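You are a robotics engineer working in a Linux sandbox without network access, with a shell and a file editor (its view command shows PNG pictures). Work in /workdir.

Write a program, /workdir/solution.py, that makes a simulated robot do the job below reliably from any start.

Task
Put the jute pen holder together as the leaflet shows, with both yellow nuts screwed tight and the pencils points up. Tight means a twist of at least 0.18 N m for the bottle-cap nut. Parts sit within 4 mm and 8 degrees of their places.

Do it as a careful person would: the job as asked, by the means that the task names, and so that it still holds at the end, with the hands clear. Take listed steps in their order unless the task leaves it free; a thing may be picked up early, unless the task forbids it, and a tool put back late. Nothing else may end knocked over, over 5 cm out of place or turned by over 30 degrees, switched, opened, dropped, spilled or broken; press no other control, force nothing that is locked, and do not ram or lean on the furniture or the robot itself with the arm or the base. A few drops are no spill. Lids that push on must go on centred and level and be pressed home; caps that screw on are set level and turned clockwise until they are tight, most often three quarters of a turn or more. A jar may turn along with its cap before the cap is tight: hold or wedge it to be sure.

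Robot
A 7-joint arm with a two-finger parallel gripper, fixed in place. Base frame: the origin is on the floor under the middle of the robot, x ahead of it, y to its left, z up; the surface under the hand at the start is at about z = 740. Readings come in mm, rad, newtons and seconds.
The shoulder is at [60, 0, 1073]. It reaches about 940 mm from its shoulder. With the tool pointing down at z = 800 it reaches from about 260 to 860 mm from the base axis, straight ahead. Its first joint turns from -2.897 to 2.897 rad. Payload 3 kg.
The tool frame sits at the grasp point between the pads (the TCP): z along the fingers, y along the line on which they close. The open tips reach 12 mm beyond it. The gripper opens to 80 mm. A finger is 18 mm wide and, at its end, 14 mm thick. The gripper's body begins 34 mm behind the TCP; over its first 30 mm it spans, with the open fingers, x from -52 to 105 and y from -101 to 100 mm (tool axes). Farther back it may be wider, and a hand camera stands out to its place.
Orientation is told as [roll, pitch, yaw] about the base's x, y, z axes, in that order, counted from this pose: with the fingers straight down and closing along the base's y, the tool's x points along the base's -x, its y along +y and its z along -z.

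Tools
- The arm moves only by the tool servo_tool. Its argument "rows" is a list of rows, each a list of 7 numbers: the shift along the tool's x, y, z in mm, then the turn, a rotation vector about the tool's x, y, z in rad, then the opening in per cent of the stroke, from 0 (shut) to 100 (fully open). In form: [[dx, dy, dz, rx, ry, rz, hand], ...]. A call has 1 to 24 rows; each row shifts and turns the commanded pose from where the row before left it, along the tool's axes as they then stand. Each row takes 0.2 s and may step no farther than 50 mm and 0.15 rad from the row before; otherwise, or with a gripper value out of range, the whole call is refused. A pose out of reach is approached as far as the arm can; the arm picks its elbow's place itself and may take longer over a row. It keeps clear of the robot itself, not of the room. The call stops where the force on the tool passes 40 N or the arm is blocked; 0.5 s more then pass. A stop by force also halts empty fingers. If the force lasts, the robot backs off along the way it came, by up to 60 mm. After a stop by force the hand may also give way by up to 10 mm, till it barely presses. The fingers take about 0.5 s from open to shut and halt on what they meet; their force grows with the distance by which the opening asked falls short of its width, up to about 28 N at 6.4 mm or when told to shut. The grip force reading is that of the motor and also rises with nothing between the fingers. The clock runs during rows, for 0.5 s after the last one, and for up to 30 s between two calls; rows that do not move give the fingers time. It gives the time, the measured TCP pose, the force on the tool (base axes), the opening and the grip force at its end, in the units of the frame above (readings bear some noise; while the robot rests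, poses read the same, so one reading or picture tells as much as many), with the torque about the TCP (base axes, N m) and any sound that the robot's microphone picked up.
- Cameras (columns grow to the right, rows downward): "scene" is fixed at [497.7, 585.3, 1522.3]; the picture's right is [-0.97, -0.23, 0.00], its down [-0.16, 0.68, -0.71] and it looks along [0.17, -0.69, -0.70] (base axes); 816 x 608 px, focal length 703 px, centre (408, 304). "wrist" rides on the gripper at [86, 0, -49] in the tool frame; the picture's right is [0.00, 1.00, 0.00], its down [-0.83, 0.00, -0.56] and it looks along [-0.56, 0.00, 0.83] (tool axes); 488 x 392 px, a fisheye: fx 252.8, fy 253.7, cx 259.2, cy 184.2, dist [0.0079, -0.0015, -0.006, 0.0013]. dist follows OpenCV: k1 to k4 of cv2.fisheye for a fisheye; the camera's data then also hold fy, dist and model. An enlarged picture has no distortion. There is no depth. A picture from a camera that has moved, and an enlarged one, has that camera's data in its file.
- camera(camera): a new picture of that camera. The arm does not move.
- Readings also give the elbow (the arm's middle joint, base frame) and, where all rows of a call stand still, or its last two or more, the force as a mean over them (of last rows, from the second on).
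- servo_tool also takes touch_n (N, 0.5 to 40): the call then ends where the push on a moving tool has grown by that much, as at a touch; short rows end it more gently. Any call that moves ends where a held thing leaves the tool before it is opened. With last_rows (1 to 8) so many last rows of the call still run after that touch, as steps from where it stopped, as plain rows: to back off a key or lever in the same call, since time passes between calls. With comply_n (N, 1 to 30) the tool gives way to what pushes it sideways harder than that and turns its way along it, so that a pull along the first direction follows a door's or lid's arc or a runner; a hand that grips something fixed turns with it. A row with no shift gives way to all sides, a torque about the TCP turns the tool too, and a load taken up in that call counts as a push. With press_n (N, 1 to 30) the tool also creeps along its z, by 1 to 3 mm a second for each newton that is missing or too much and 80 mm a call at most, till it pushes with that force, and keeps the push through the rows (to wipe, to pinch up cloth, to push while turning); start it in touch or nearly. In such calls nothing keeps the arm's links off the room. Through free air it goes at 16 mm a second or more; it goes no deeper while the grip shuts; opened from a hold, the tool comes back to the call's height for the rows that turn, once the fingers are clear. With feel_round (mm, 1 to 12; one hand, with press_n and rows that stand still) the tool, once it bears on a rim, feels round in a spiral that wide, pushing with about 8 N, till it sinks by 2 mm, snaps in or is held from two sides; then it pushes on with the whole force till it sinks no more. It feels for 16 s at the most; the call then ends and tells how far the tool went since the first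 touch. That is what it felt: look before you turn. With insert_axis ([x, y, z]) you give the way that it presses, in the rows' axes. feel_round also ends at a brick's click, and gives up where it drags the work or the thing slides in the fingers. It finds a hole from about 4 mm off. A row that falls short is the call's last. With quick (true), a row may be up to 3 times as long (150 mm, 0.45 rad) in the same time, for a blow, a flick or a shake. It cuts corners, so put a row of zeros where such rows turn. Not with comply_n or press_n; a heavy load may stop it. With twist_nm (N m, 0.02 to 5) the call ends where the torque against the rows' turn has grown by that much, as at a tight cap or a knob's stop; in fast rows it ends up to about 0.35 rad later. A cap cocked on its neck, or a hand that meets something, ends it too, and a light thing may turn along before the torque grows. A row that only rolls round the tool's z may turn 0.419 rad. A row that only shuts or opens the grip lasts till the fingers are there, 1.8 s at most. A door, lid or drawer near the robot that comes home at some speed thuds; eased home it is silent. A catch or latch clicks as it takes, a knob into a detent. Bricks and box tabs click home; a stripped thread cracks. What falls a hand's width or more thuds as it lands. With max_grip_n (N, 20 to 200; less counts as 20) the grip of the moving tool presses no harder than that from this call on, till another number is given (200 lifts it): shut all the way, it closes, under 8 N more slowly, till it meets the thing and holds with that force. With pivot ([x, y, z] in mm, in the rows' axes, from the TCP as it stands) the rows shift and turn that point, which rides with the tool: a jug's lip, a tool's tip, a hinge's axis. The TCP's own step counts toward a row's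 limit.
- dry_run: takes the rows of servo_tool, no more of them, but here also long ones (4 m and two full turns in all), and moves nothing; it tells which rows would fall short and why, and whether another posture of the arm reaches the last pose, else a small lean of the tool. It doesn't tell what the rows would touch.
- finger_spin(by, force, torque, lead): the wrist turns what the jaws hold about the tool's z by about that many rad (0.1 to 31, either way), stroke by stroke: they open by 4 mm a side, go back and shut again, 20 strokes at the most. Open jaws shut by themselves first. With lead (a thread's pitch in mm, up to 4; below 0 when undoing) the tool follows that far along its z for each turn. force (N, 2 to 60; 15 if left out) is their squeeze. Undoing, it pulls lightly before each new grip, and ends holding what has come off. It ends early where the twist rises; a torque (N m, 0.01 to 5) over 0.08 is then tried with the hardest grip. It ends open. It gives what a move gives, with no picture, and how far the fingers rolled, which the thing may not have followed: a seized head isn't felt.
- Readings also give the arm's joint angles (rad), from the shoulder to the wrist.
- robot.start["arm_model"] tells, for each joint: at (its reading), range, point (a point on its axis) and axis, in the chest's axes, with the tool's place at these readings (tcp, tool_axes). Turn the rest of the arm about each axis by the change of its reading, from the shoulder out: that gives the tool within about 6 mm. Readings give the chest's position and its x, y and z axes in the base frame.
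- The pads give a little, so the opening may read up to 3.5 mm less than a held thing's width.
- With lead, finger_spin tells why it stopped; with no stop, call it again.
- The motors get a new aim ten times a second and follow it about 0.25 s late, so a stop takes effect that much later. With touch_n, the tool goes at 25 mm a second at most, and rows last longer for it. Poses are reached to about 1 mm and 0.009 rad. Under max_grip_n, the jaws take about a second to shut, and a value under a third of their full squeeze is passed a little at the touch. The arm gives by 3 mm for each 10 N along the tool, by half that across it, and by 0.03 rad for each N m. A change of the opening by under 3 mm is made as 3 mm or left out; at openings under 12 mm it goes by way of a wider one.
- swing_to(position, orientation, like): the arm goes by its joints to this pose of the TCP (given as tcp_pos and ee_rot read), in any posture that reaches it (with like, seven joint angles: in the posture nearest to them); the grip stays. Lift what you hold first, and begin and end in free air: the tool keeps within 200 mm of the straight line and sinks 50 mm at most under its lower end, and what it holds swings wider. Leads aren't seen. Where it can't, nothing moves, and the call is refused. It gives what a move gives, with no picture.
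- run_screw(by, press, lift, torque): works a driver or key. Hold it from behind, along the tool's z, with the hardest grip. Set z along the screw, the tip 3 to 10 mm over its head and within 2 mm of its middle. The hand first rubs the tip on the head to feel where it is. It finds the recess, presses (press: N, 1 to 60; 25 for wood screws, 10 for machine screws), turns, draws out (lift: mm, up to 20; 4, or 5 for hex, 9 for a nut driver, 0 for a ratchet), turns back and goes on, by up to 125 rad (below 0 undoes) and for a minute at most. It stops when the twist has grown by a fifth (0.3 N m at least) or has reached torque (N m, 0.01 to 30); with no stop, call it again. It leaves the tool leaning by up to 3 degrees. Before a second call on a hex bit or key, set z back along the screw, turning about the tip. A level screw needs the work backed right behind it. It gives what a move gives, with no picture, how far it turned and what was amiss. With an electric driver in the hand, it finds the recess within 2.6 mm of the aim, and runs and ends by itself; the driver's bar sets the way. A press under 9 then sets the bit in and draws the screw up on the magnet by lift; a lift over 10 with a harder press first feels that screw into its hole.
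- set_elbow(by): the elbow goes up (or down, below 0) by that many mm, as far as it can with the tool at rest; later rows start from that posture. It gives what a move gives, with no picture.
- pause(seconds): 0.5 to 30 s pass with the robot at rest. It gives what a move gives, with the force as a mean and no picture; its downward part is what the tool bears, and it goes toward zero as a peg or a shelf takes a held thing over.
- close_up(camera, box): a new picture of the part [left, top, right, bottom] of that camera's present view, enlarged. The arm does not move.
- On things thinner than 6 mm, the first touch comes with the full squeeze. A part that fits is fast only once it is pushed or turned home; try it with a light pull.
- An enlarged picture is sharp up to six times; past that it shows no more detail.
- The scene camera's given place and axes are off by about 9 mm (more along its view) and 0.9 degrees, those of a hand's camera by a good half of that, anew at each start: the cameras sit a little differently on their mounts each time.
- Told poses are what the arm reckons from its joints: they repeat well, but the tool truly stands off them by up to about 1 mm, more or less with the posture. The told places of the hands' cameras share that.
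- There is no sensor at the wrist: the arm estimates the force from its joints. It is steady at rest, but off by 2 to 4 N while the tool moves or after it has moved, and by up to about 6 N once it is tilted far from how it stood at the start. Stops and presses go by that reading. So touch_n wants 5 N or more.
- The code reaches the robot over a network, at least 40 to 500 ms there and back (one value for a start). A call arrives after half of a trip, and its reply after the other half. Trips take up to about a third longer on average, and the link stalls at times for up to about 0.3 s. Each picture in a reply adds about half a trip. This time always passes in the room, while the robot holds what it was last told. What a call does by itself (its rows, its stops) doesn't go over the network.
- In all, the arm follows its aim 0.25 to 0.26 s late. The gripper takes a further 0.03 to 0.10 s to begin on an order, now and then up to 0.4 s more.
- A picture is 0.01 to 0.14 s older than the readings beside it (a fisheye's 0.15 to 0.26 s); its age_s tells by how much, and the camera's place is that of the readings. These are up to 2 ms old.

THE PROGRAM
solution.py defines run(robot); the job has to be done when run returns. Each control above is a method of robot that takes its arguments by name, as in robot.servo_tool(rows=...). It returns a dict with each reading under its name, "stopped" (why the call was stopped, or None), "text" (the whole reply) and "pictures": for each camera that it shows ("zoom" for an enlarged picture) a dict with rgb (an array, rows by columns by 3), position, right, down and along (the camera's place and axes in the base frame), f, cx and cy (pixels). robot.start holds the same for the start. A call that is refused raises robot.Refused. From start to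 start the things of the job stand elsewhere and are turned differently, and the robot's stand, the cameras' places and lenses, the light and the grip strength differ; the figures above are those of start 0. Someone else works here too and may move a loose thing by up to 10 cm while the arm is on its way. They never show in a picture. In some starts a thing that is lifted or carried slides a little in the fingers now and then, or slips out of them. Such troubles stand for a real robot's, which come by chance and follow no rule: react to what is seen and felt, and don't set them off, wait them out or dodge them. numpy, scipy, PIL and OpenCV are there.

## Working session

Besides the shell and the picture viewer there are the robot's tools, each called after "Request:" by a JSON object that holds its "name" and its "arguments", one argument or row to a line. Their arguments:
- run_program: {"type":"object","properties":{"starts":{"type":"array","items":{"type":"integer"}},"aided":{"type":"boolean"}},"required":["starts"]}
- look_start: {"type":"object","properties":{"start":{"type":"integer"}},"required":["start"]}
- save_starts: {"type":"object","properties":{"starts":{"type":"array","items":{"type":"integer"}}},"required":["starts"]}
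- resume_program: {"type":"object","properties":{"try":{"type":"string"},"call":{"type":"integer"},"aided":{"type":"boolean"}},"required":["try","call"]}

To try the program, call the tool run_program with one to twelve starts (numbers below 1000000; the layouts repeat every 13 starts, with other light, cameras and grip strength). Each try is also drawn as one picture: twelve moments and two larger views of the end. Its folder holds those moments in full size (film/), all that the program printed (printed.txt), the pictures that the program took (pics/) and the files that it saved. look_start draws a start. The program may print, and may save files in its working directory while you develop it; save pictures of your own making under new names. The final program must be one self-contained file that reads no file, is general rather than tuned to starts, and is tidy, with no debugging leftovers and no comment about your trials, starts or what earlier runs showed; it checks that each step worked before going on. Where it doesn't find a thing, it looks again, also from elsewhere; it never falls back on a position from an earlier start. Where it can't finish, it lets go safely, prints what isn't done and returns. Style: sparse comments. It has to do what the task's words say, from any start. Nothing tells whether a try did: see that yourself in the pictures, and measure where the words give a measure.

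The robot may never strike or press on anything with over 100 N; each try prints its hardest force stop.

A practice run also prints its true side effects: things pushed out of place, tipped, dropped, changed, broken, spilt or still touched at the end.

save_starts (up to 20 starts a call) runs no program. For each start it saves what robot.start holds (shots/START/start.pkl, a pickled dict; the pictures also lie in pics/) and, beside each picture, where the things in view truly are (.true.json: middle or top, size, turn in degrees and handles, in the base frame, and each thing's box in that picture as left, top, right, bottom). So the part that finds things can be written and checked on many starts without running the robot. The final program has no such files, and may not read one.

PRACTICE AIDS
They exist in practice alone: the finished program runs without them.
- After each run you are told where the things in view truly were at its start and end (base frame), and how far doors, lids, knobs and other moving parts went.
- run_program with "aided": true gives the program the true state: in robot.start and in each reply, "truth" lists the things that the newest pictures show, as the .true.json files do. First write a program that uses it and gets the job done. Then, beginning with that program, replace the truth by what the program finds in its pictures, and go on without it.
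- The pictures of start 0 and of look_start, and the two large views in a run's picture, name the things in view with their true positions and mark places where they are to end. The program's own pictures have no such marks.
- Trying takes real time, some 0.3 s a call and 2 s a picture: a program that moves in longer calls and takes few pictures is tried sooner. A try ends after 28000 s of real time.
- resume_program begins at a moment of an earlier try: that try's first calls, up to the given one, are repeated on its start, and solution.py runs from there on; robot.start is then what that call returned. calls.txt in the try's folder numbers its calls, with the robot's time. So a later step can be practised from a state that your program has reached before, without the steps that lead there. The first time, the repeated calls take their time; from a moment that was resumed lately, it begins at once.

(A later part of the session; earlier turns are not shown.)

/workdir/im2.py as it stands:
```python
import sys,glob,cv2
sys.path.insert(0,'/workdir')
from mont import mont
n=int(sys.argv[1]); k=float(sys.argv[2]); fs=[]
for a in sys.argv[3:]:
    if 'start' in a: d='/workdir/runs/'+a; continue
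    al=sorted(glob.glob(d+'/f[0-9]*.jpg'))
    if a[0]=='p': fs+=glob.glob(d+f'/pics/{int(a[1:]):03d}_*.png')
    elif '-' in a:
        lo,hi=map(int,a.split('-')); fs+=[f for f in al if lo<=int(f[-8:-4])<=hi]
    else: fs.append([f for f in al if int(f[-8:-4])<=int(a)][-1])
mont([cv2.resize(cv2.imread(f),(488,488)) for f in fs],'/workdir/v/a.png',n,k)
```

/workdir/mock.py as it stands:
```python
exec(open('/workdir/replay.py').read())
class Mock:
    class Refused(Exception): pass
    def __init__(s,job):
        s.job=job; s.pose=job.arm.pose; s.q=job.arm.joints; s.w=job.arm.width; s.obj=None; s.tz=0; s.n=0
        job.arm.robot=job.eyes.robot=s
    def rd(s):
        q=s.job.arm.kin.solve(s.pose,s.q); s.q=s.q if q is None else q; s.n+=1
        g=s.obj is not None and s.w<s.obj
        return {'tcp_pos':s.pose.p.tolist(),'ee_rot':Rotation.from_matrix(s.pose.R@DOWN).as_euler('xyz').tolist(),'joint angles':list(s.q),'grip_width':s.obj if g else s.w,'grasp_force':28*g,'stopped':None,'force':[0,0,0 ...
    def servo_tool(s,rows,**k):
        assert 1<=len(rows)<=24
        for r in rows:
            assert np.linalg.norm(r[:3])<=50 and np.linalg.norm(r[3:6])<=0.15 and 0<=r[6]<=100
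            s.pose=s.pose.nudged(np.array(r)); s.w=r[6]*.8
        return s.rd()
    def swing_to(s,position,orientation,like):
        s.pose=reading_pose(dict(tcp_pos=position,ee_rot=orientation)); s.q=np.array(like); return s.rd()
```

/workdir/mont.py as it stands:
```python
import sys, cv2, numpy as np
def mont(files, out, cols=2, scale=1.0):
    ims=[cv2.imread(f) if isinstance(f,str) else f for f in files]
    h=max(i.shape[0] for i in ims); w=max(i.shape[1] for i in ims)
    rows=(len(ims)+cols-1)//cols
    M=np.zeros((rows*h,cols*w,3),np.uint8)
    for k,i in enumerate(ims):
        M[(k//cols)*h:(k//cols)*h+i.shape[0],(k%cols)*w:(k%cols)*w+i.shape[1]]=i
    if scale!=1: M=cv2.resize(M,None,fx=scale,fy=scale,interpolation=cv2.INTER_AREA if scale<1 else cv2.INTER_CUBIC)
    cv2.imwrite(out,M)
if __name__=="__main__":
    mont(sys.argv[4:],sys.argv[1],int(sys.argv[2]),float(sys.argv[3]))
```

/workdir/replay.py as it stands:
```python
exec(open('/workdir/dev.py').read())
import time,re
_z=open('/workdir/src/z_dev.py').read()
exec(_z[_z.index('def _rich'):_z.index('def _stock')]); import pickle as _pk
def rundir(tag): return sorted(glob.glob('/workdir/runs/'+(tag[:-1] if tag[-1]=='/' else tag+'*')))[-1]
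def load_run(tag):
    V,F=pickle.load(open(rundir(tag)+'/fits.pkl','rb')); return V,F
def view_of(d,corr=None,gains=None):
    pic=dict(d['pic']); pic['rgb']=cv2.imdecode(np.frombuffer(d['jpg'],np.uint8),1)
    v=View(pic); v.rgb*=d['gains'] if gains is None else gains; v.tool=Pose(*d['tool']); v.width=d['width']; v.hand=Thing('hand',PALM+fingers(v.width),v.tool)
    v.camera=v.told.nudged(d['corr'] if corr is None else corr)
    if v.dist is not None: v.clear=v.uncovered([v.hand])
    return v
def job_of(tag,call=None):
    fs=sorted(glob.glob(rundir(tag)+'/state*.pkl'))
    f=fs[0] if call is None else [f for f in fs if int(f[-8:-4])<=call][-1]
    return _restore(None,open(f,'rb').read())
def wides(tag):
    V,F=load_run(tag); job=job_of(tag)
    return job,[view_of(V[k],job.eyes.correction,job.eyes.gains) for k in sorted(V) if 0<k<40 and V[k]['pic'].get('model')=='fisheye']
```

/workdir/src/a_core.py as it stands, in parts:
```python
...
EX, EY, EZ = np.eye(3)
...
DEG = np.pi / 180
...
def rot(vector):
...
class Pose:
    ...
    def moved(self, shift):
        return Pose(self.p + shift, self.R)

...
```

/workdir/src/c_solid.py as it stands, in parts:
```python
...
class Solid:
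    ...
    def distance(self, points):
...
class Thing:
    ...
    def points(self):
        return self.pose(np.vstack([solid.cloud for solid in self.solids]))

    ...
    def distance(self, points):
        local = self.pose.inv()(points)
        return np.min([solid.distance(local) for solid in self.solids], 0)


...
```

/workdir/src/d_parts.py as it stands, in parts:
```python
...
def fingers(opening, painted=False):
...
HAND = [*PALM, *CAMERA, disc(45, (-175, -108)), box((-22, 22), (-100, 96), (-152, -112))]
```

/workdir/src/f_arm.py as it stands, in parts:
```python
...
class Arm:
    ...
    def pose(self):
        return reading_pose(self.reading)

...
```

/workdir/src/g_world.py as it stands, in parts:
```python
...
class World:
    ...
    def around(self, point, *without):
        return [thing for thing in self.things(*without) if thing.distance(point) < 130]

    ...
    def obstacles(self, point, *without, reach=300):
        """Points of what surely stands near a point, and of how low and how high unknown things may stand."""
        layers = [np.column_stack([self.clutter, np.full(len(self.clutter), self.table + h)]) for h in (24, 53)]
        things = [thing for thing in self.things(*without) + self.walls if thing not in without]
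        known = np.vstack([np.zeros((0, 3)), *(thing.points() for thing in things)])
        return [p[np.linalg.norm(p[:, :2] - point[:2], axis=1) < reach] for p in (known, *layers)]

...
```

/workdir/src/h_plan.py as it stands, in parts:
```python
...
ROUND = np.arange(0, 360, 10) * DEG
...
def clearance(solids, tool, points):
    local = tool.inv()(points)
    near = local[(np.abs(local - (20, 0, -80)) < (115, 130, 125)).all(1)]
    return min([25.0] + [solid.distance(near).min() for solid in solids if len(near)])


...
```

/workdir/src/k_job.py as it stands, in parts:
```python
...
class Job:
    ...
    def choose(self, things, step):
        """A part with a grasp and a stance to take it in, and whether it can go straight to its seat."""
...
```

View /workdir/v/a.png

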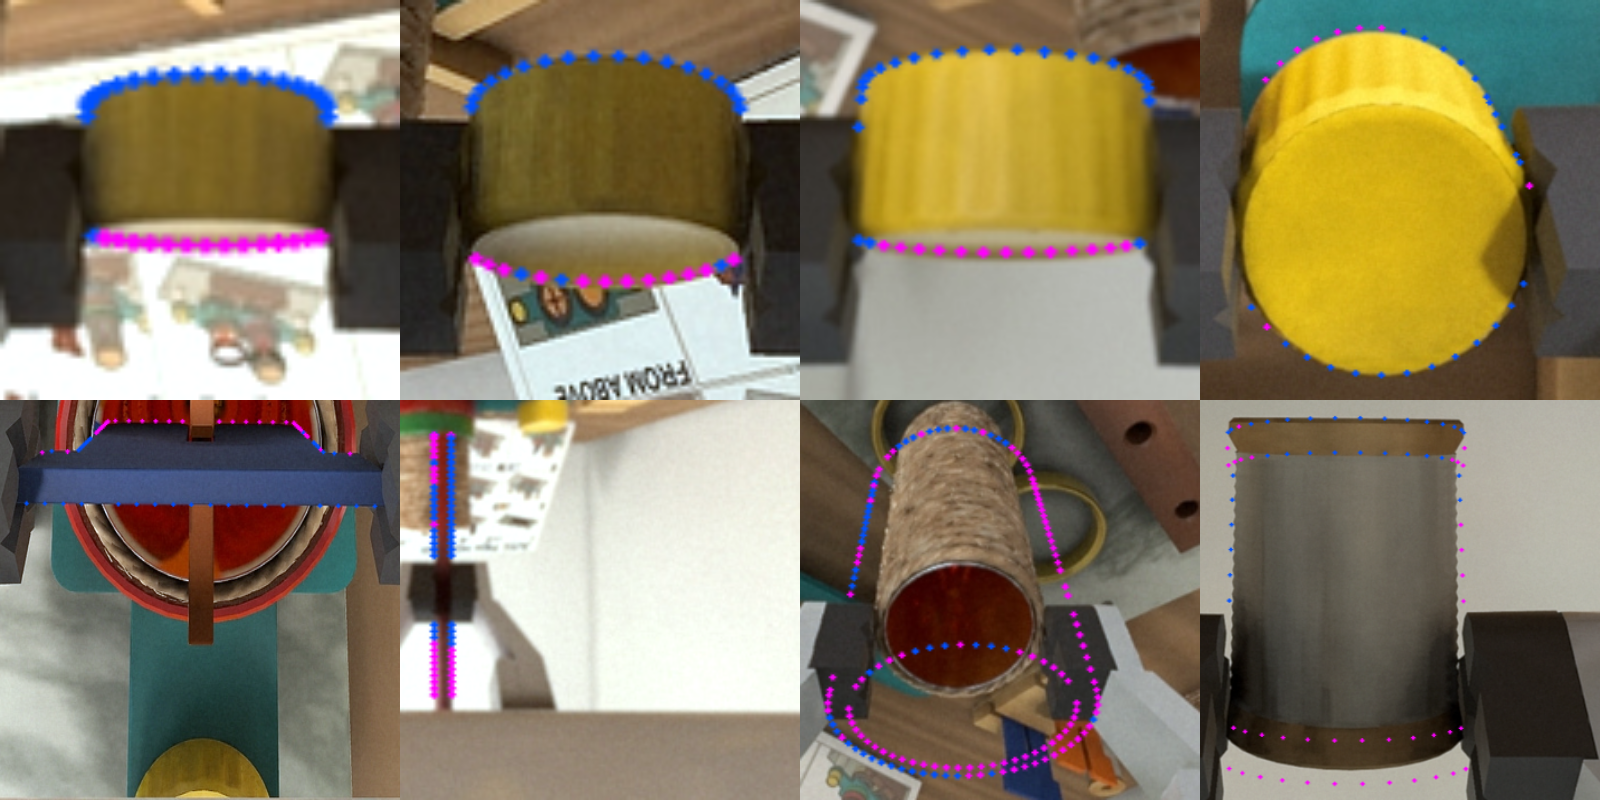

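```bash
cd /workdir && awk '{n=substr($0,2,4)+0} (n>=465 && n<=486) || (n>=50 && n<=58)' runs/023_start57/log.txt | grep -v "fit base" | cut -c1-170 | grep -v "sh 0.[0-6]" | head -70; python im2.py 3 1 023_start57 52-58 465-480 570
```

```text
[  51  103.2]     fit blue pencil    sh 0.87 d [ 0.28  0.21 -0.15] deg [-0.   0.   0.1] 0.1s
[  51  103.2]     fit blue pencil    sh 0.87 d [10.27 10.   -0.18] deg [-0.   0.   0.1] 0.1s
[  51  103.2]     fit blue pencil    sh 0.74 d [-1.62 -1.6  -0.07] deg [-0.   0.   0.1] 0.1s
[  51  103.2]     fit blue pencil    sh 0.96 d [-8.25 -8.18 -0.04] deg [-0.   0.   0.1] 0.1s
[  51  103.2]         truth err [-0.39 -0.22 -0.14] tilt 90 mine 90.0
[  51  103.2]     fit blue pencil    sh 0.96 d [ 1.73  1.62 -0.04] deg [ 0.  -0.   0.1] 0.1s
[  51  103.2]         truth err [-0.39 -0.22 -0.14] tilt 90 mine 90.0
[  51  103.2]     fit red pencil     sh 0.78 d [ 0.04 -0.18  0.04] deg [ 0.  -0.  -0.1] 0.1s
[  51  103.2]     fit red pencil     sh 0.79 d [ 9.99  9.62 -0.02] deg [ 0.  -0.  -0.1] 0.1s
[  51  103.2]     fit red pencil     sh 0.91 d [-8.5  -8.71  0.01] deg [-0.   0.  -0.1] 0.1s
[  51  103.2]         truth err [-0.93 -0.06 -0.09] tilt 90 mine 90.0
[  51  103.2]     fit red pencil     sh 0.90 d [ 1.44  1.12 -0.02] deg [-0.   0.  -0.1] 0.1s
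[  51  103.2]         truth err [-0.94 -0.08 -0.12] tilt 90 mine 90.0
[  51  103.2]     fit yellow pencil  sh 0.70 d [0.97 1.01 0.08] deg [-0.   0.  -0.3] 0.1s
[  51  103.2]         truth err [5.   4.04 0.05] tilt 90 mine 90.0
[  51  103.2]     fit yellow pencil  sh 0.79 d [-7.16 -7.27 -0.11] deg [ 0.  -0.  -0.3] 0.1s
[  51  103.2]         truth err [-0.18 -0.66 -0.21] tilt 90 mine 90.0
[  51  103.2]     fit yellow pencil  sh 0.80 d [ 2.69  2.6  -0.01] deg [ 0.  -0.  -0.3] 0.1s
[  51  103.2]         truth err [-0.27 -0.65 -0.11] tilt 90 mine 90.0
[  55  109.7]     fit orange divider sh 0.71 d [-1.59  2.26  0.03] deg [-0.  -0.  -2.4] 0.1s
[  55  109.7]         truth err [-0.19 -0.36  0.03] tilt 0 mine 0.0
[  55  109.7]         truth err [-9.24  9.41 -0.02] tilt 0 mine 0.0
[  55  109.7]         truth err [  0.44 -12.06   0.04] tilt 0 mine 0.0
[  55  109.7]         truth err [  0.62 -12.33  -0.05] tilt 0 mine 0.0
[  55  109.7]     fit blue divider   sh 0.89 d [ 1.05 -0.06 -0.31] deg [-0.   0.   2.2] 0.1s
[  55  109.7]         truth err [-0.01 -1.1  -0.3 ] tilt 0 mine 0.0
[  55  109.7] STATE surveyed
[  55  109.7]   plan c0.0+0.0 w50 at [ 0.  0. 53.] tilt -0 pick hd 146 roll -0 op 64 rm 25.0 slack 199
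[ 465  900.6]         truth err [-0.61 -1.96 12.29] tilt 0 mine 0.7
[ 465  900.6]         truth err [-0.61  0.04  0.29] tilt 0 mine 0.7
[ 465  900.6]   traced True
[ 465  900.6] === STEP fit the red bangle [33. 16. 69.]
[ 465  900.6] STATE red bangle
[ 465  900.6]   planning rough=False True 8.7s
[ 465  900.6]   plan c0.3+2.5 w60 at [ 0.  0. 13.] tilt 18 pick hd 26 roll -0 op 70 rm 1.2 slack 101
[ 470  917.5]     fit red bangle     sh 0.71 d [0.36 0.37 0.11] deg [-0.  0.  0.] 0.1s
[ 470  917.5]         truth err [ 0.27 -0.51  0.12] tilt 0 mine 0.0
[ 470  917.5]         truth err [ 9.1  -4.81  0.05] tilt 0 mine 0.0
[ 470  917.5]         truth err [0.01 3.24 0.  ] tilt 0 mine 0.0
[ 470  917.5]         truth err [-9.94  8.04  0.18] tilt 0 mine 0.0
[ 470  917.5]         truth err [-10.33   1.31  -0.05] tilt 0 mine 0.0
[ 470  917.5]         truth err [ -7.98 -11.18   0.01] tilt 0 mine 0.0
[ 470  917.5]         truth err [ 5.4  -7.76 -0.04] tilt 0 mine 0.0
[ 472  922.0]       move STOP err [ 1.42 -0.26 12.42] mrad [ 1. -0.  2.] F [1.9, 0.5, 1.6] touch
[ 472  922.0] !!! SETBACK the hand met something on its way down
[ 472  922.0]       at [ 638.  -409.9  768.1] q [-0.44  0.9  -0.16  1.55 -0.3   0.66  1.61]
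[ 473  924.6]       move ok err [-0.4  0.3  0.3] mrad [-1. -2.  1.] F [0.1, -0.5, -0.1] touch
[ 473  924.6] === STEP fit the red bangle [33. 16. 69.]
[ 473  924.6] STATE red bangle
[ 473  924.6]   planning rough=False True 8.5s
[ 473  924.6]   plan c0.4+2.5 w60 at [ 0.  0. 13.] tilt -20 pick hd -164 roll -0 op 70 rm 3.4 slack 91
[ 478  942.4]     fit red bangle     sh 0.76 d [-0.55 -0.18  0.03] deg [ 0. -0.  0.] 0.1s
[ 478  942.4]         truth err [-0.29 -0.7   0.15] tilt 0 mine 0.0
[ 480  947.1]       move ok err [-0.33 -0.09 -0.84] mrad [ 2. -1. -0.] F [1.2, -0.3, 1.0] touch
[ 481  948.6]       grip (46,) -> 58.4 39.8 F [1.2, -0.2, 0.9]
[ 483  952.2]   taken width 58.4
[ 483  952.2]   put seat [33. 16. 69.] c0.3 hd 40 op 68 rm 5.7 lift 0
```

View /workdir/v/a.png

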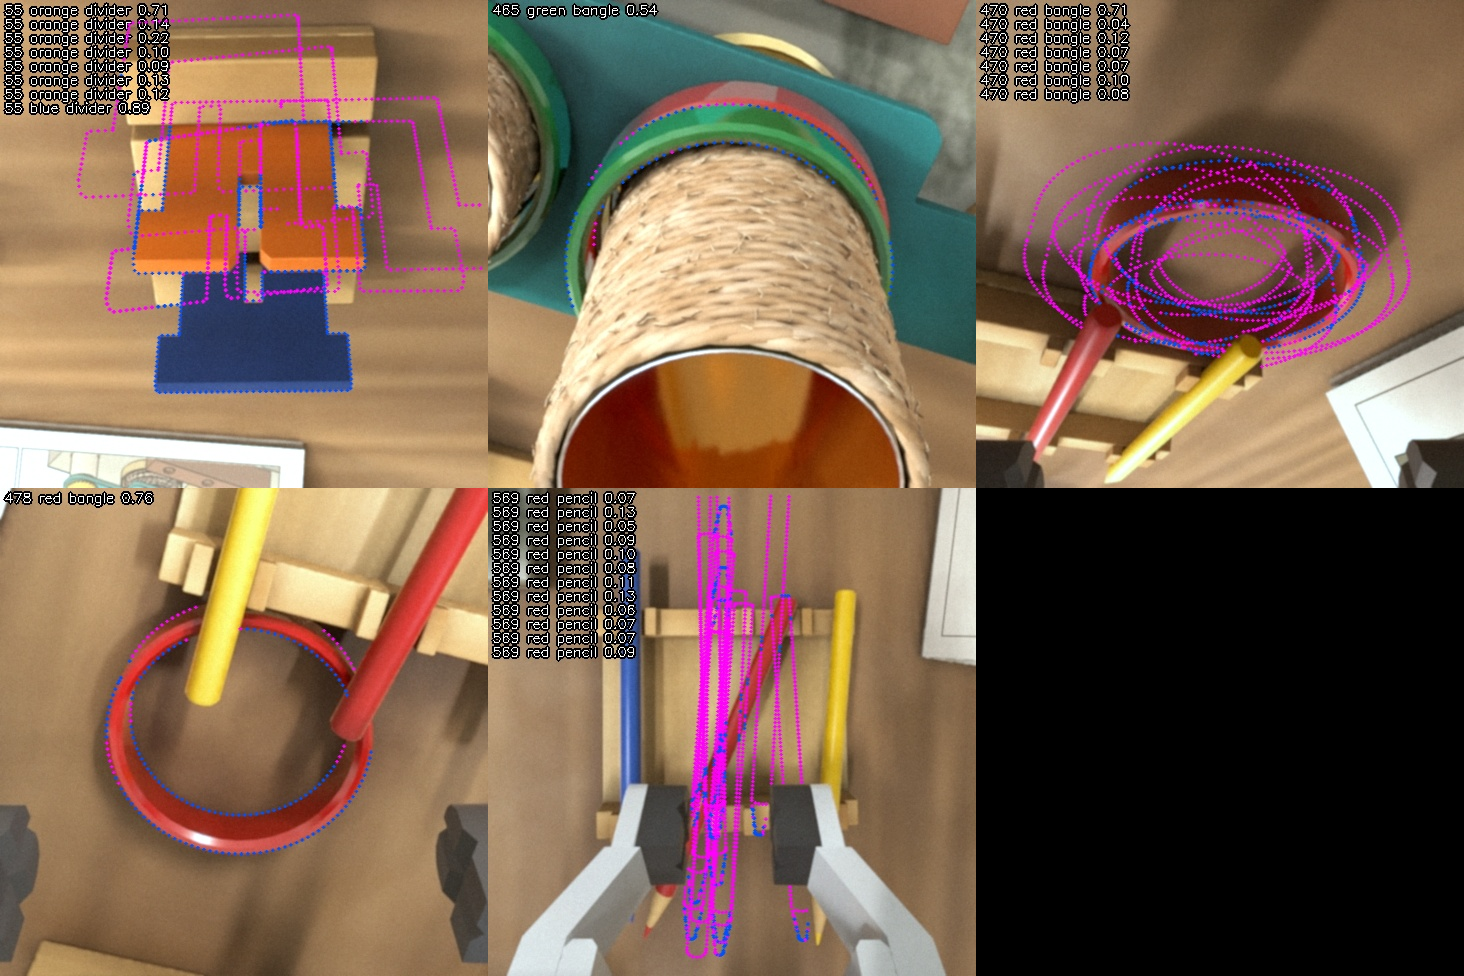

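```bash
cd /workdir && cat > t_x.py <<'E'
exec(open('/workdir/mock.py').read())
import cProfile,pstats
job=job_of('023_start57/',473); mk=Mock(job); w=job.world; arm=job.arm
step=job.left[0]
pr=cProfile.Profile(); pr.enable()
th,g,st,direct=job.choose([t for t in w.loose if t.kind==step.kind],step)
pr.disable(); pstats.Stats(pr).sort_stats('cumtime').print_stats(14)
mk.w=58.4; arm.reading=mk.rd(); tool=st.pose
own=th.points(); hard=w.obstacles(th.pose.p,th)[0]; top=own[:,2].max()
above, beside = cKDTree(hard[hard[:, 2] > top + 1, :2]), hard[hard[:, 2] < top + 2]
print(top-w.table, above.query(own[:,:2])[0].min(), [(t.kind,round(th.distance(t.points()).min(),1)) for t in w.around(th.pose.p,th)])
for a in ROUND:
    way=rot(EZ*a)@EX
    for d in range(3,100,3):
        r1=th.distance(beside-way*d).min(); r2=clearance(HAND+fingers(arm.width),tool.moved(way*d),hard); r3=above.query((own+way*d)[:,:2])[0].min()
        if r1<=1.5 or r2<=1.5 or r3>5: break
    print(round(a/DEG),d,round(r1,1),round(r2,1),round(r3,1))
E
python t_x.py | grep -v "^$"
```

```text
         585019 function calls (584143 primitive calls) in 9.008 seconds
   Ordered by: cumulative time
   List reduced from 208 to 14 due to restriction <14>
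   ncalls  tottime  percall  cumtime  percall filename:lineno(function)
        1    0.000    0.000    9.008    9.008 /workdir/src/k_job.py:96(choose)
        1    0.000    0.000    9.008    9.008 /workdir/src/k_job.py:80(plan)
        1    0.001    0.001    8.978    8.978 /workdir/src/h_plan.py:242(plan_move)
       17    0.001    0.000    8.889    0.523 /workdir/src/h_plan.py:177(best)
      425    0.011    0.000    8.888    0.021 /workdir/src/h_plan.py:145(admits)
     1259    0.567    0.000    8.480    0.007 /workdir/src/h_plan.py:102(clearance)
    10681    1.440    0.000    7.086    0.001 /workdir/src/c_solid.py:87(distance)
    51952    5.965    0.000    5.965    0.000 {method 'reduce' of 'numpy.ufunc' objects}
3711/2843    0.005    0.000    5.958    0.002 {built-in method builtins.min}
     1194    0.011    0.000    5.930    0.005 /workdir/src/h_plan.py:158(<genexpr>)
    14180    0.008    0.000    3.876    0.000 {method 'max' of 'numpy.ndarray' objects}
        3    0.000    0.000    0.678    0.226 /workdir/src/h_plan.py:234(plan_put)
11.019271210609077 0.22435454716438083 [('base', np.float64(67.0)), ('short can', np.float64(97.5)), ('reel', np.float64(92.8)), ('yoke', np.float64(88.2)), ('blue pencil', np.float64(29.3)), ('red pencil', np.float64(3.5)), ('yellow pencil', np.float64(3.5)), ('cradle', np.float64(45.8)), ('leaflet', np.float64(39.2)), ('pencil rack', np.float64(2.7))]
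0 3 4.8 -2.0 0.3
10 3 5.1 -1.6 0.2
20 3 5.4 -1.2 0.1
30 3 5.5 -1.0 0.2
40 3 5.6 -0.5 0.2
50 3 5.6 -0.0 0.1
60 3 5.5 0.5 0.3
70 3 5.3 1.0 0.1
80 18 17.3 0.7 0.3
90 15 13.2 0.2 0.1
100 12 9.4 1.1 0.1
110 12 7.6 0.1 0.2
120 12 5.7 -0.4 0.2
130 9 3.4 1.2 0.2
140 9 1.8 0.8 0.1
150 6 1.1 3.2 0.1
160 3 1.4 2.3 0.2
170 3 0.9 2.0 0.2
180 3 0.5 1.6 0.1
190 3 0.2 1.2 0.3
200 3 -0.1 0.8 0.2
210 3 -0.3 0.4 0.2
220 3 -0.3 -0.1 0.2
230 3 -0.3 -0.6 0.1
240 3 -0.3 -0.9 0.3
250 3 -0.1 -1.3 0.2
260 3 0.2 -1.3 0.1
270 3 0.5 -1.8 0.2
280 3 0.9 -2.2 0.1
290 3 1.4 -2.5 0.1
300 3 1.9 -2.6 0.1
310 3 2.4 -2.3 0.0
320 3 2.9 -2.5 0.1
330 3 3.4 -2.5 0.2
340 3 3.9 -2.5 0.3
350 3 4.4 -2.3 0.2
```

```bash
cd /workdir && ls && wc -l src/*.py && cat build.sh && cat src/a_core.py src/b_view.py src/c_solid.py
```

```text
an.py
build.sh
cal.pkl
dev.py
exp0.py
exp1.py
exp2.py
exp3.py
false.pkl
im2.py
ims.py
layouts.pkl
mock.py
mont.py
pics
replay.py
runs
shots
solution.py
src
src_bak1
src_bak2
src_bak3
src_bak4
src_bak5
start0
sub.py
survey_load.py
survey_load2.py
t1.py
t_cal.py
t_cal2.py
t_clut.py
t_col.py
t_det.py
t_dim.py
t_dim2.py
t_dry.py
t_false.py
t_fing.py
t_free.py
t_hand.py
t_hit.py
t_lie.py
t_map.py
t_marg.py
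t_plan.py
t_reel.py
t_route.py
t_tum.py
t_x.py
t_y.py
tab.py
tl.py
v
x1.py
x_base.py
x_lay.py
   174 src/a_core.py
    65 src/b_view.py
   140 src/c_solid.py
    83 src/d_parts.py
   213 src/e_fit.py
   142 src/f_arm.py
   136 src/g_chart.py
    87 src/g_world.py
   268 src/h_plan.py
   132 src/i_move.py
   369 src/j_scout.py
   471 src/k_job.py
   165 src/z_dev.py
  2445 total
#!/bin/bash
# build.sh [state.pkl|-] [experiment.py]
cd /workdir; cat src/[a-x]_*.py src/z_dev.py > solution.py
if [ -n "$1" ] && [ "$1" != "-" ]; then python - "$1" >> solution.py <<'P'
import sys,base64,zlib,re
print('_RESUME=(%d,%r)'%(int(re.findall(r'state(\d+)',sys.argv[1])[0]),base64.b64encode(zlib.compress(open(sys.argv[1],'rb').read())).decode()))
P
fi
[ -n "$2" ] && cat "$2" >> solution.py
python -c "import ast;ast.parse(open('/workdir/solution.py').read())" && echo built
"""Assembles the jute pen holder: cans, reels, yoke, nuts, bangles, dividers, pencils."""
import functools
import itertools

import cv2
import numpy as np
from scipy import ndimage
from scipy.spatial import cKDTree
from scipy.spatial.transform import Rotation

EX, EY, EZ = np.eye(3)
DOWN = np.diag([-1.0, 1.0, -1.0])
DEG = np.pi / 180


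class Setback(Exception):
    """Something went wrong that another attempt may put right."""


# ---------------------------------------------------------------- geometry

def unit(v):
    v = np.asarray(v, float)
    return v / np.maximum(np.linalg.norm(v, axis=-1, keepdims=True), 1e-12)


def wrap(angle):
    return (angle + np.pi) % (2 * np.pi) - np.pi


def rot(vector):
    x, y, z = vector
    angle = (x * x + y * y + z * z) ** 0.5
    if angle < 1e-12:
        return np.eye(3)
    k = np.array([[0, -z, y], [z, 0, -x], [-y, x, 0]]) / angle
    return np.eye(3) + np.sin(angle) * k + (1 - np.cos(angle)) * (k @ k)


def rotvec(matrix):
    return Rotation.from_matrix(matrix).as_rotvec()


def angle_between(a, b):
    return np.linalg.norm(rotvec(a.R.T @ b.R))


class Pose:
    def __init__(self, p=(0, 0, 0), R=None):
        self.p = np.array(p, float)
        self.R = np.eye(3) if R is None else np.array(R, float)

    def __mul__(self, other):
        return Pose(self.p + self.R @ other.p, self.R @ other.R)

    def __call__(self, points):
        return np.asarray(points, float) @ self.R.T + self.p

    def inv(self):
        return Pose(-self.R.T @ self.p, self.R.T)

    def moved(self, shift):
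        return Pose(self.p + shift, self.R)

    def up(self, height):
        return self.moved(EZ * height)

    def turned(self, angle, about):
        turn = rot(EZ * angle)
        return Pose(about + turn @ (self.p - about), turn @ self.R)

    def nudged(self, d):
        return self * Pose(d[:3], rot(d[3:6]))

    @property
    def yaw(self):
        return np.arctan2(self.R[1, 0], self.R[0, 0])

    @property
    def lean(self):
        return np.arccos(np.clip(abs(self.R[2, 2]), 0, 1))


def flat(x, y, z, yaw=0.0):
    return Pose((x, y, z), rot(EZ * yaw))


def tool_axes(yaw, tilt=0.0, roll=0.0):
    """Fingers down; a positive tilt lowers the camera's side."""
    return rot(EZ * yaw) @ rot(-EY * tilt) @ rot(EX * roll) @ DOWN


def reading_pose(reading):
    return Pose(reading["tcp_pos"], Rotation.from_euler("xyz", reading["ee_rot"]).as_matrix() @ DOWN)


# ---------------------------------------------------------------- kinematics

ARM_STRETCHED, ARM_FOLDED, ARM_RADIUS, WRIST_OFFSET, WRIST_LENGTH = 719, 235, 62, 88, 207


class Kinematics:
    def __init__(self, start):
        model = start["arm_model"]
        chest = Pose(start["chest position"], np.array(start["chest axes"]).T)
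        self.at = np.array(model["at"])
        self.range = np.array(model["range"])
        self.range[3, 0] = 0.45
        self.points = chest(model["point"])
        self.axes = unit(np.array(model["axis"]) @ chest.R.T)
        self.tool = reading_pose(start)
        self.shoulder = self.points[0]

    def forward(self, q):
        """The tool's pose and each joint's point and axis."""
        R, t = np.eye(3), np.zeros(3)
        points, axes = np.empty((7, 3)), np.empty((7, 3))
        for i in range(7):
            points[i], axes[i] = R @ self.points[i] + t, R @ self.axes[i]
            turn = rot(self.axes[i] * (q[i] - self.at[i]))
            t = t + R @ (self.points[i] - turn @ self.points[i])
            R = R @ turn
        return Pose(t, R) * self.tool, points, axes

    def solve(self, goal, q, margin=0.04, steps=40):
        """Joint angles near q that reach the goal, or None."""
        q = np.array(q, float)
        low, high = self.range[:, 0] + margin, self.range[:, 1] - margin
        for _ in range(steps):
            pose, points, axes = self.forward(q)
            error = np.r_[(goal.p - pose.p) / 300, rotvec(goal.R @ pose.R.T)]
            if np.abs(error).max() < 1e-3:
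                return q
            jacobian = np.vstack([np.cross(axes, pose.p - points).T / 300, axes.T])
            free = np.ones(7, bool)
            for _ in range(3):
                part = jacobian * free
                step = part.T @ np.linalg.solve(part @ part.T + 1e-3 * np.eye(6), error)
                stuck = ((q <= low) & (step < 0)) | ((q >= high) & (step > 0))
                if not stuck.any():
                    break
                free &= ~stuck
            q = np.clip(q + step * min(1, 0.4 / max(np.abs(step).max(), 1e-9)), low, high)
        return None

    def azimuth(self, point):
        return np.arctan2(point[1] - self.shoulder[1], point[0] - self.shoulder[0])

    def slack(self, goal):
        """How much farther (mm) the arm could stretch or fold at this pose."""
        x, y, z = goal.inv()(self.shoulder)
        length = np.hypot(np.hypot(x, y) - WRIST_OFFSET, z + WRIST_LENGTH)
        return min(ARM_STRETCHED - length, length - ARM_FOLDED)

    def posture(self, goal):
        """Joint angles with the elbow up that reach the goal, or None."""
        if self.slack(goal) < 0:
            return None
        azimuth = self.azimuth(goal((0, 0, -WRIST_LENGTH)))
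        roll = wrap(azimuth - np.arctan2(-goal.R[0, 1], goal.R[1, 1]) + 0.78) - 0.78
        return self.solve(goal, [azimuth, 0, 0, 2.1, 0, 1.0, np.clip(roll, -3.5, 1.95)])

    def strain(self, q):
        """Grows as a joint nears its limit or the wrist straightens."""
        room = np.minimum(q - self.range[:, 0], self.range[:, 1] - q)
        return 8 * np.maximum(0, 0.25 - np.delete(room, 3)).sum() + 4 * max(0, 0.35 - abs(q[5]))

    def limbs(self, q):
        """Middles of balls that cover elbow, forearm and wrist."""
        tool, points, axes = self.forward(q)
        elbow, wrist = points[3], points[5]
        return np.vstack([np.linspace(elbow, wrist, 5), elbow + np.outer(SIDES, 60 * axes[3]),
                          np.linspace((elbow + wrist) / 2 + 50 * axes[5], wrist + 72 * axes[5], 3),
                          tool([(0, 0, -200), (0, 0, -250)])])


# ---------------------------------------------------------------- pictures

class View:
    """A picture, the camera's told pose and, for the wrist camera, the tool's pose."""

    def __init__(self, picture, mount=None, width=None):
        self.rgb = np.asarray(picture["rgb"])[..., :3].astype(np.float32)
        u, _, vt = np.linalg.svd(np.array([picture["right"], picture["down"], picture["along"]]).T)
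        self.told = Pose(picture["position"], u @ vt)
        self.camera = self.told
        self.tool = self.told * mount.inv() if mount else None
        self.width = width
        self.f = np.array([picture["f"], picture.get("fy", picture["f"])])
        self.centre = np.array([picture["cx"], picture["cy"]])
        self.dist = picture.get("dist") if picture.get("model") == "fisheye" else None

    def pixels(self, local):
        """Pixel coordinates of points given in the camera's axes."""
        if self.dist is None:
            xy = local[..., :2] / np.maximum(local[..., 2:], 1e-3)
        else:
            r = np.maximum(np.linalg.norm(local[..., :2], axis=-1, keepdims=True), 1e-9)
            t = np.arctan2(r, local[..., 2:])
            xy = local[..., :2] / r * t * np.polyval([*self.dist[::-1], 1], t * t)
        return xy * self.f + self.centre - 0.5

    def project(self, points, camera=None):
        camera = camera or self.camera
        return self.pixels((np.asarray(points, float) - camera.p) @ camera.R)

    def rays(self, uv):
        """Directions of pixels in the camera's axes."""
        xy = (uv + 0.5 - self.centre) / self.f
        if self.dist is None:
            return unit(np.column_stack([xy, np.ones(len(xy))]))
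        r = np.maximum(np.linalg.norm(xy, axis=1), 1e-9)
        t = np.linspace(0, 1.5, 200)
        t = np.interp(r, t * np.polyval([*self.dist[::-1], 1], t * t), t)
        return np.column_stack([xy / r[:, None] * np.sin(t)[:, None], np.cos(t)])

    def render(self, things):
        """Depth and paint of these things at every third pixel."""
        h, w = self.rgb.shape[:2]
        uv = np.mgrid[1:h:3, 1:w:3][::-1]
        rays = self.rays(uv.reshape(2, -1).T)
        depth, paint, _ = cast(things, self.camera.p, rays @ self.camera.R.T)
        return np.where(rays[:, 2] > 0.5, depth, 0).reshape(uv.shape[1:]), paint.reshape(uv.shape[1:])

    def uncovered(self, things, spare=1):
        """Which pixels show none of these things."""
        free = ndimage.minimum_filter(np.isinf(self.render(things)[0]), 2 * spare + 1)
        return cv2.resize(free.astype(np.uint8), self.rgb.shape[1::-1], interpolation=cv2.INTER_NEAREST) > 0

    def inside(self, uv, border=1):
        h, w = self.rgb.shape[:2]
        u, v = uv[..., 0], uv[..., 1]
        return (u >= border) & (v >= border) & (u <= w - 1 - border) & (v <= h - 1 - border)

    def sample(self, uv, image=None):
        image = self.rgb if image is None else image
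        grid = np.clip(uv, -1e4, 1e4).astype(np.float32).reshape(-1, uv.shape[-2], 2)
        out = cv2.remap(image, grid, None, cv2.INTER_LINEAR, borderMode=cv2.BORDER_REPLICATE)
        return out.reshape(uv.shape[:-1] + image.shape[2:])


# ---------------------------------------------------------------- solids

class Solid:
    """A box or an upright cylinder of one paint, perhaps with holes."""

    def __init__(self, round_, pose, half, paint, holes=()):
        self.round, self.pose, self.half = round_, pose, np.array(half, float)
        self.paint, self.holes = paint, holes

    def squashed(self, factor):
        return Solid(self.round, self.pose, self.half * (1, factor, 1), self.paint,
                     [hole.squashed(factor) for hole in self.holes])

    def span(self, origin, rays):
        """Where rays enter and leave it."""
        o, d = (origin - self.pose.p) @ self.pose.R, rays @ self.pose.R
        d = np.where(np.abs(d) < 1e-9, 1e-9, d)
        a, b = (-self.half - o) / d, (self.half - o) / d
        enter, leave = np.minimum(a, b).max(1), np.maximum(a, b).min(1)
        if self.round:
            o, d = o[:2] / self.half[:2], d[:, :2] / self.half[:2]
            dd = (d ** 2).sum(1)
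            middle = -(d @ o) / dd
            square = middle ** 2 - (o @ o - 1) / dd
            root = np.sqrt(np.maximum(square, 0))
            enter = np.where(square > 0, np.maximum(enter, middle - root), np.inf)
            leave = np.minimum(leave, middle + root)
        return enter, leave

    def hit(self, origin, rays):
        """Depth and paint of what rays meet first."""
        enter, leave = self.span(origin, rays)
        paint = np.full(len(rays), self.paint, "U8")
        for hole in self.holes:
            a, b = hole.span(origin, rays)
            through = (a <= enter + 1e-3) & (b > enter)
            enter = np.where(through, b + 1e-3, enter)
            paint[through] = hole.paint
        return np.where((enter < leave) & (enter > 0), enter, np.inf), paint

    def edges(self, eye, step):
        """Points and tangents along its rims and outlines."""
        lines = []
        points, tangents = [], []
        if self.round:
            a, b, h = self.half
            angles = np.linspace(0, 2 * np.pi, max(16, int(2 * np.pi * a / step)), endpoint=False)
            c, s = np.cos(angles), np.sin(angles)
            for z in (-h, h):
                points.append(np.column_stack([a * c, b * s, np.full(len(c), z)]))
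                tangents.append(unit(np.column_stack([-a * s, b * c, 0 * c])))
            e = (eye - self.pose.p) @ self.pose.R / self.half
            away = np.hypot(e[0], e[1])
            if away > 1:
                for side in (-1, 1):
                    angle = np.arctan2(e[1], e[0]) + side * np.arccos(1 / away)
                    lines.append((np.array([a * np.cos(angle), b * np.sin(angle), 0]), 2))
        else:
            for axis in range(3):
                for signs in itertools.product((-1, 1), repeat=2):
                    lines.append((np.insert(signs, axis, 0) * self.half, axis))
        for middle, axis in lines:
            n = max(1, int(2 * self.half[axis] / step))
            along = ((np.arange(n) + 0.5) / n * 2 - 1) * self.half[axis]
            points.append(middle + np.outer(along, np.eye(3)[axis]))
            tangents.append(np.tile(np.eye(3)[axis], (n, 1)))
        return self.pose(np.vstack(points)), np.vstack(tangents) @ self.pose.R.T

    def cloud(self):
        step = 3 if self.half.max() < 140 else 10
        x, y, z = (np.linspace(-h, h, int(2 * h / step) + 2) for h in self.half)
        if self.round:
            r = self.half[0]
            turns = np.linspace(0, 2 * np.pi, int(2 * np.pi * r / step) + 6, endpoint=False)
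            polar = [(r, h) for h in z] + [(a, h) for a in np.arange(r - step, 0, -step) for h in z[[0, -1]]]
            points = np.vstack([np.column_stack([a * np.cos(turns), a * np.sin(turns), h + 0 * turns])
                                for a, h in polar])
        else:
            faces = (x[[0, -1]], y, z), (x, y[[0, -1]], z), (x, y, z[[0, -1]])
            points = np.vstack([np.stack(np.meshgrid(*face), -1).reshape(-1, 3) for face in faces])
        points = self.pose(points)
        return points[self.distance(points) < 0.1]

    def distance(self, points):
        q = np.abs((points - self.pose.p) @ self.pose.R)
        if self.round:
            q = np.stack([np.hypot(q[..., 0], q[..., 1]), q[..., 2]], -1) - self.half[1:]
        else:
            q = q - self.half
        distance = np.linalg.norm(np.maximum(q, 0), axis=-1) + np.minimum(q.max(-1), 0)
        for hole in self.holes:
            if hole.half[0] > 15:
                q = (points - hole.pose.p) @ hole.pose.R
                distance = np.maximum(distance, hole.half[0] - np.hypot(q[..., 0], q[..., 1]))
        return distance


def box(xs, ys, zs, paint="", holes=()):
    limits = np.array([xs, ys, zs], float)
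    return Solid(False, Pose(limits.mean(1)), np.abs(limits[:, 1] - limits[:, 0]) / 2, paint, holes)


def disc(radius, zs, paint="", at=(0, 0), holes=()):
    return Solid(True, Pose((*at, np.mean(zs))), (radius, radius, (zs[1] - zs[0]) / 2), paint, holes)


def tube(outer, inner, zs, paint, at=(0, 0), lining=None):
    return disc(outer, zs, paint, at, [disc(inner, zs, lining or paint, at)])


class Thing:
    def __init__(self, kind, solids, pose):
        self.kind, self.solids, self.pose = kind, solids, pose

    def points(self):
        return self.pose(np.vstack([solid.cloud for solid in self.solids]))

    def at(self, pose):
        return Thing(self.kind, self.solids, pose)

    def distance(self, points):
        local = self.pose.inv()(points)
        return np.min([solid.distance(local) for solid in self.solids], 0)


def cast(things, eye, rays):
    """Depth, paint and owner of what each ray meets first."""
    depth = np.full(len(rays), np.inf)
    paint = np.full(len(rays), "", "U8")
    owner = np.full(len(rays), -1)
    for i, thing in enumerate(things):
        origin, local = thing.pose.inv()(eye), rays @ thing.pose.R
        for solid in thing.solids:
            d, p = solid.hit(origin, local)
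            nearer = d < depth
            depth[nearer], paint[nearer], owner[nearer] = d[nearer], p[nearer], i
    return depth, paint, owner
```

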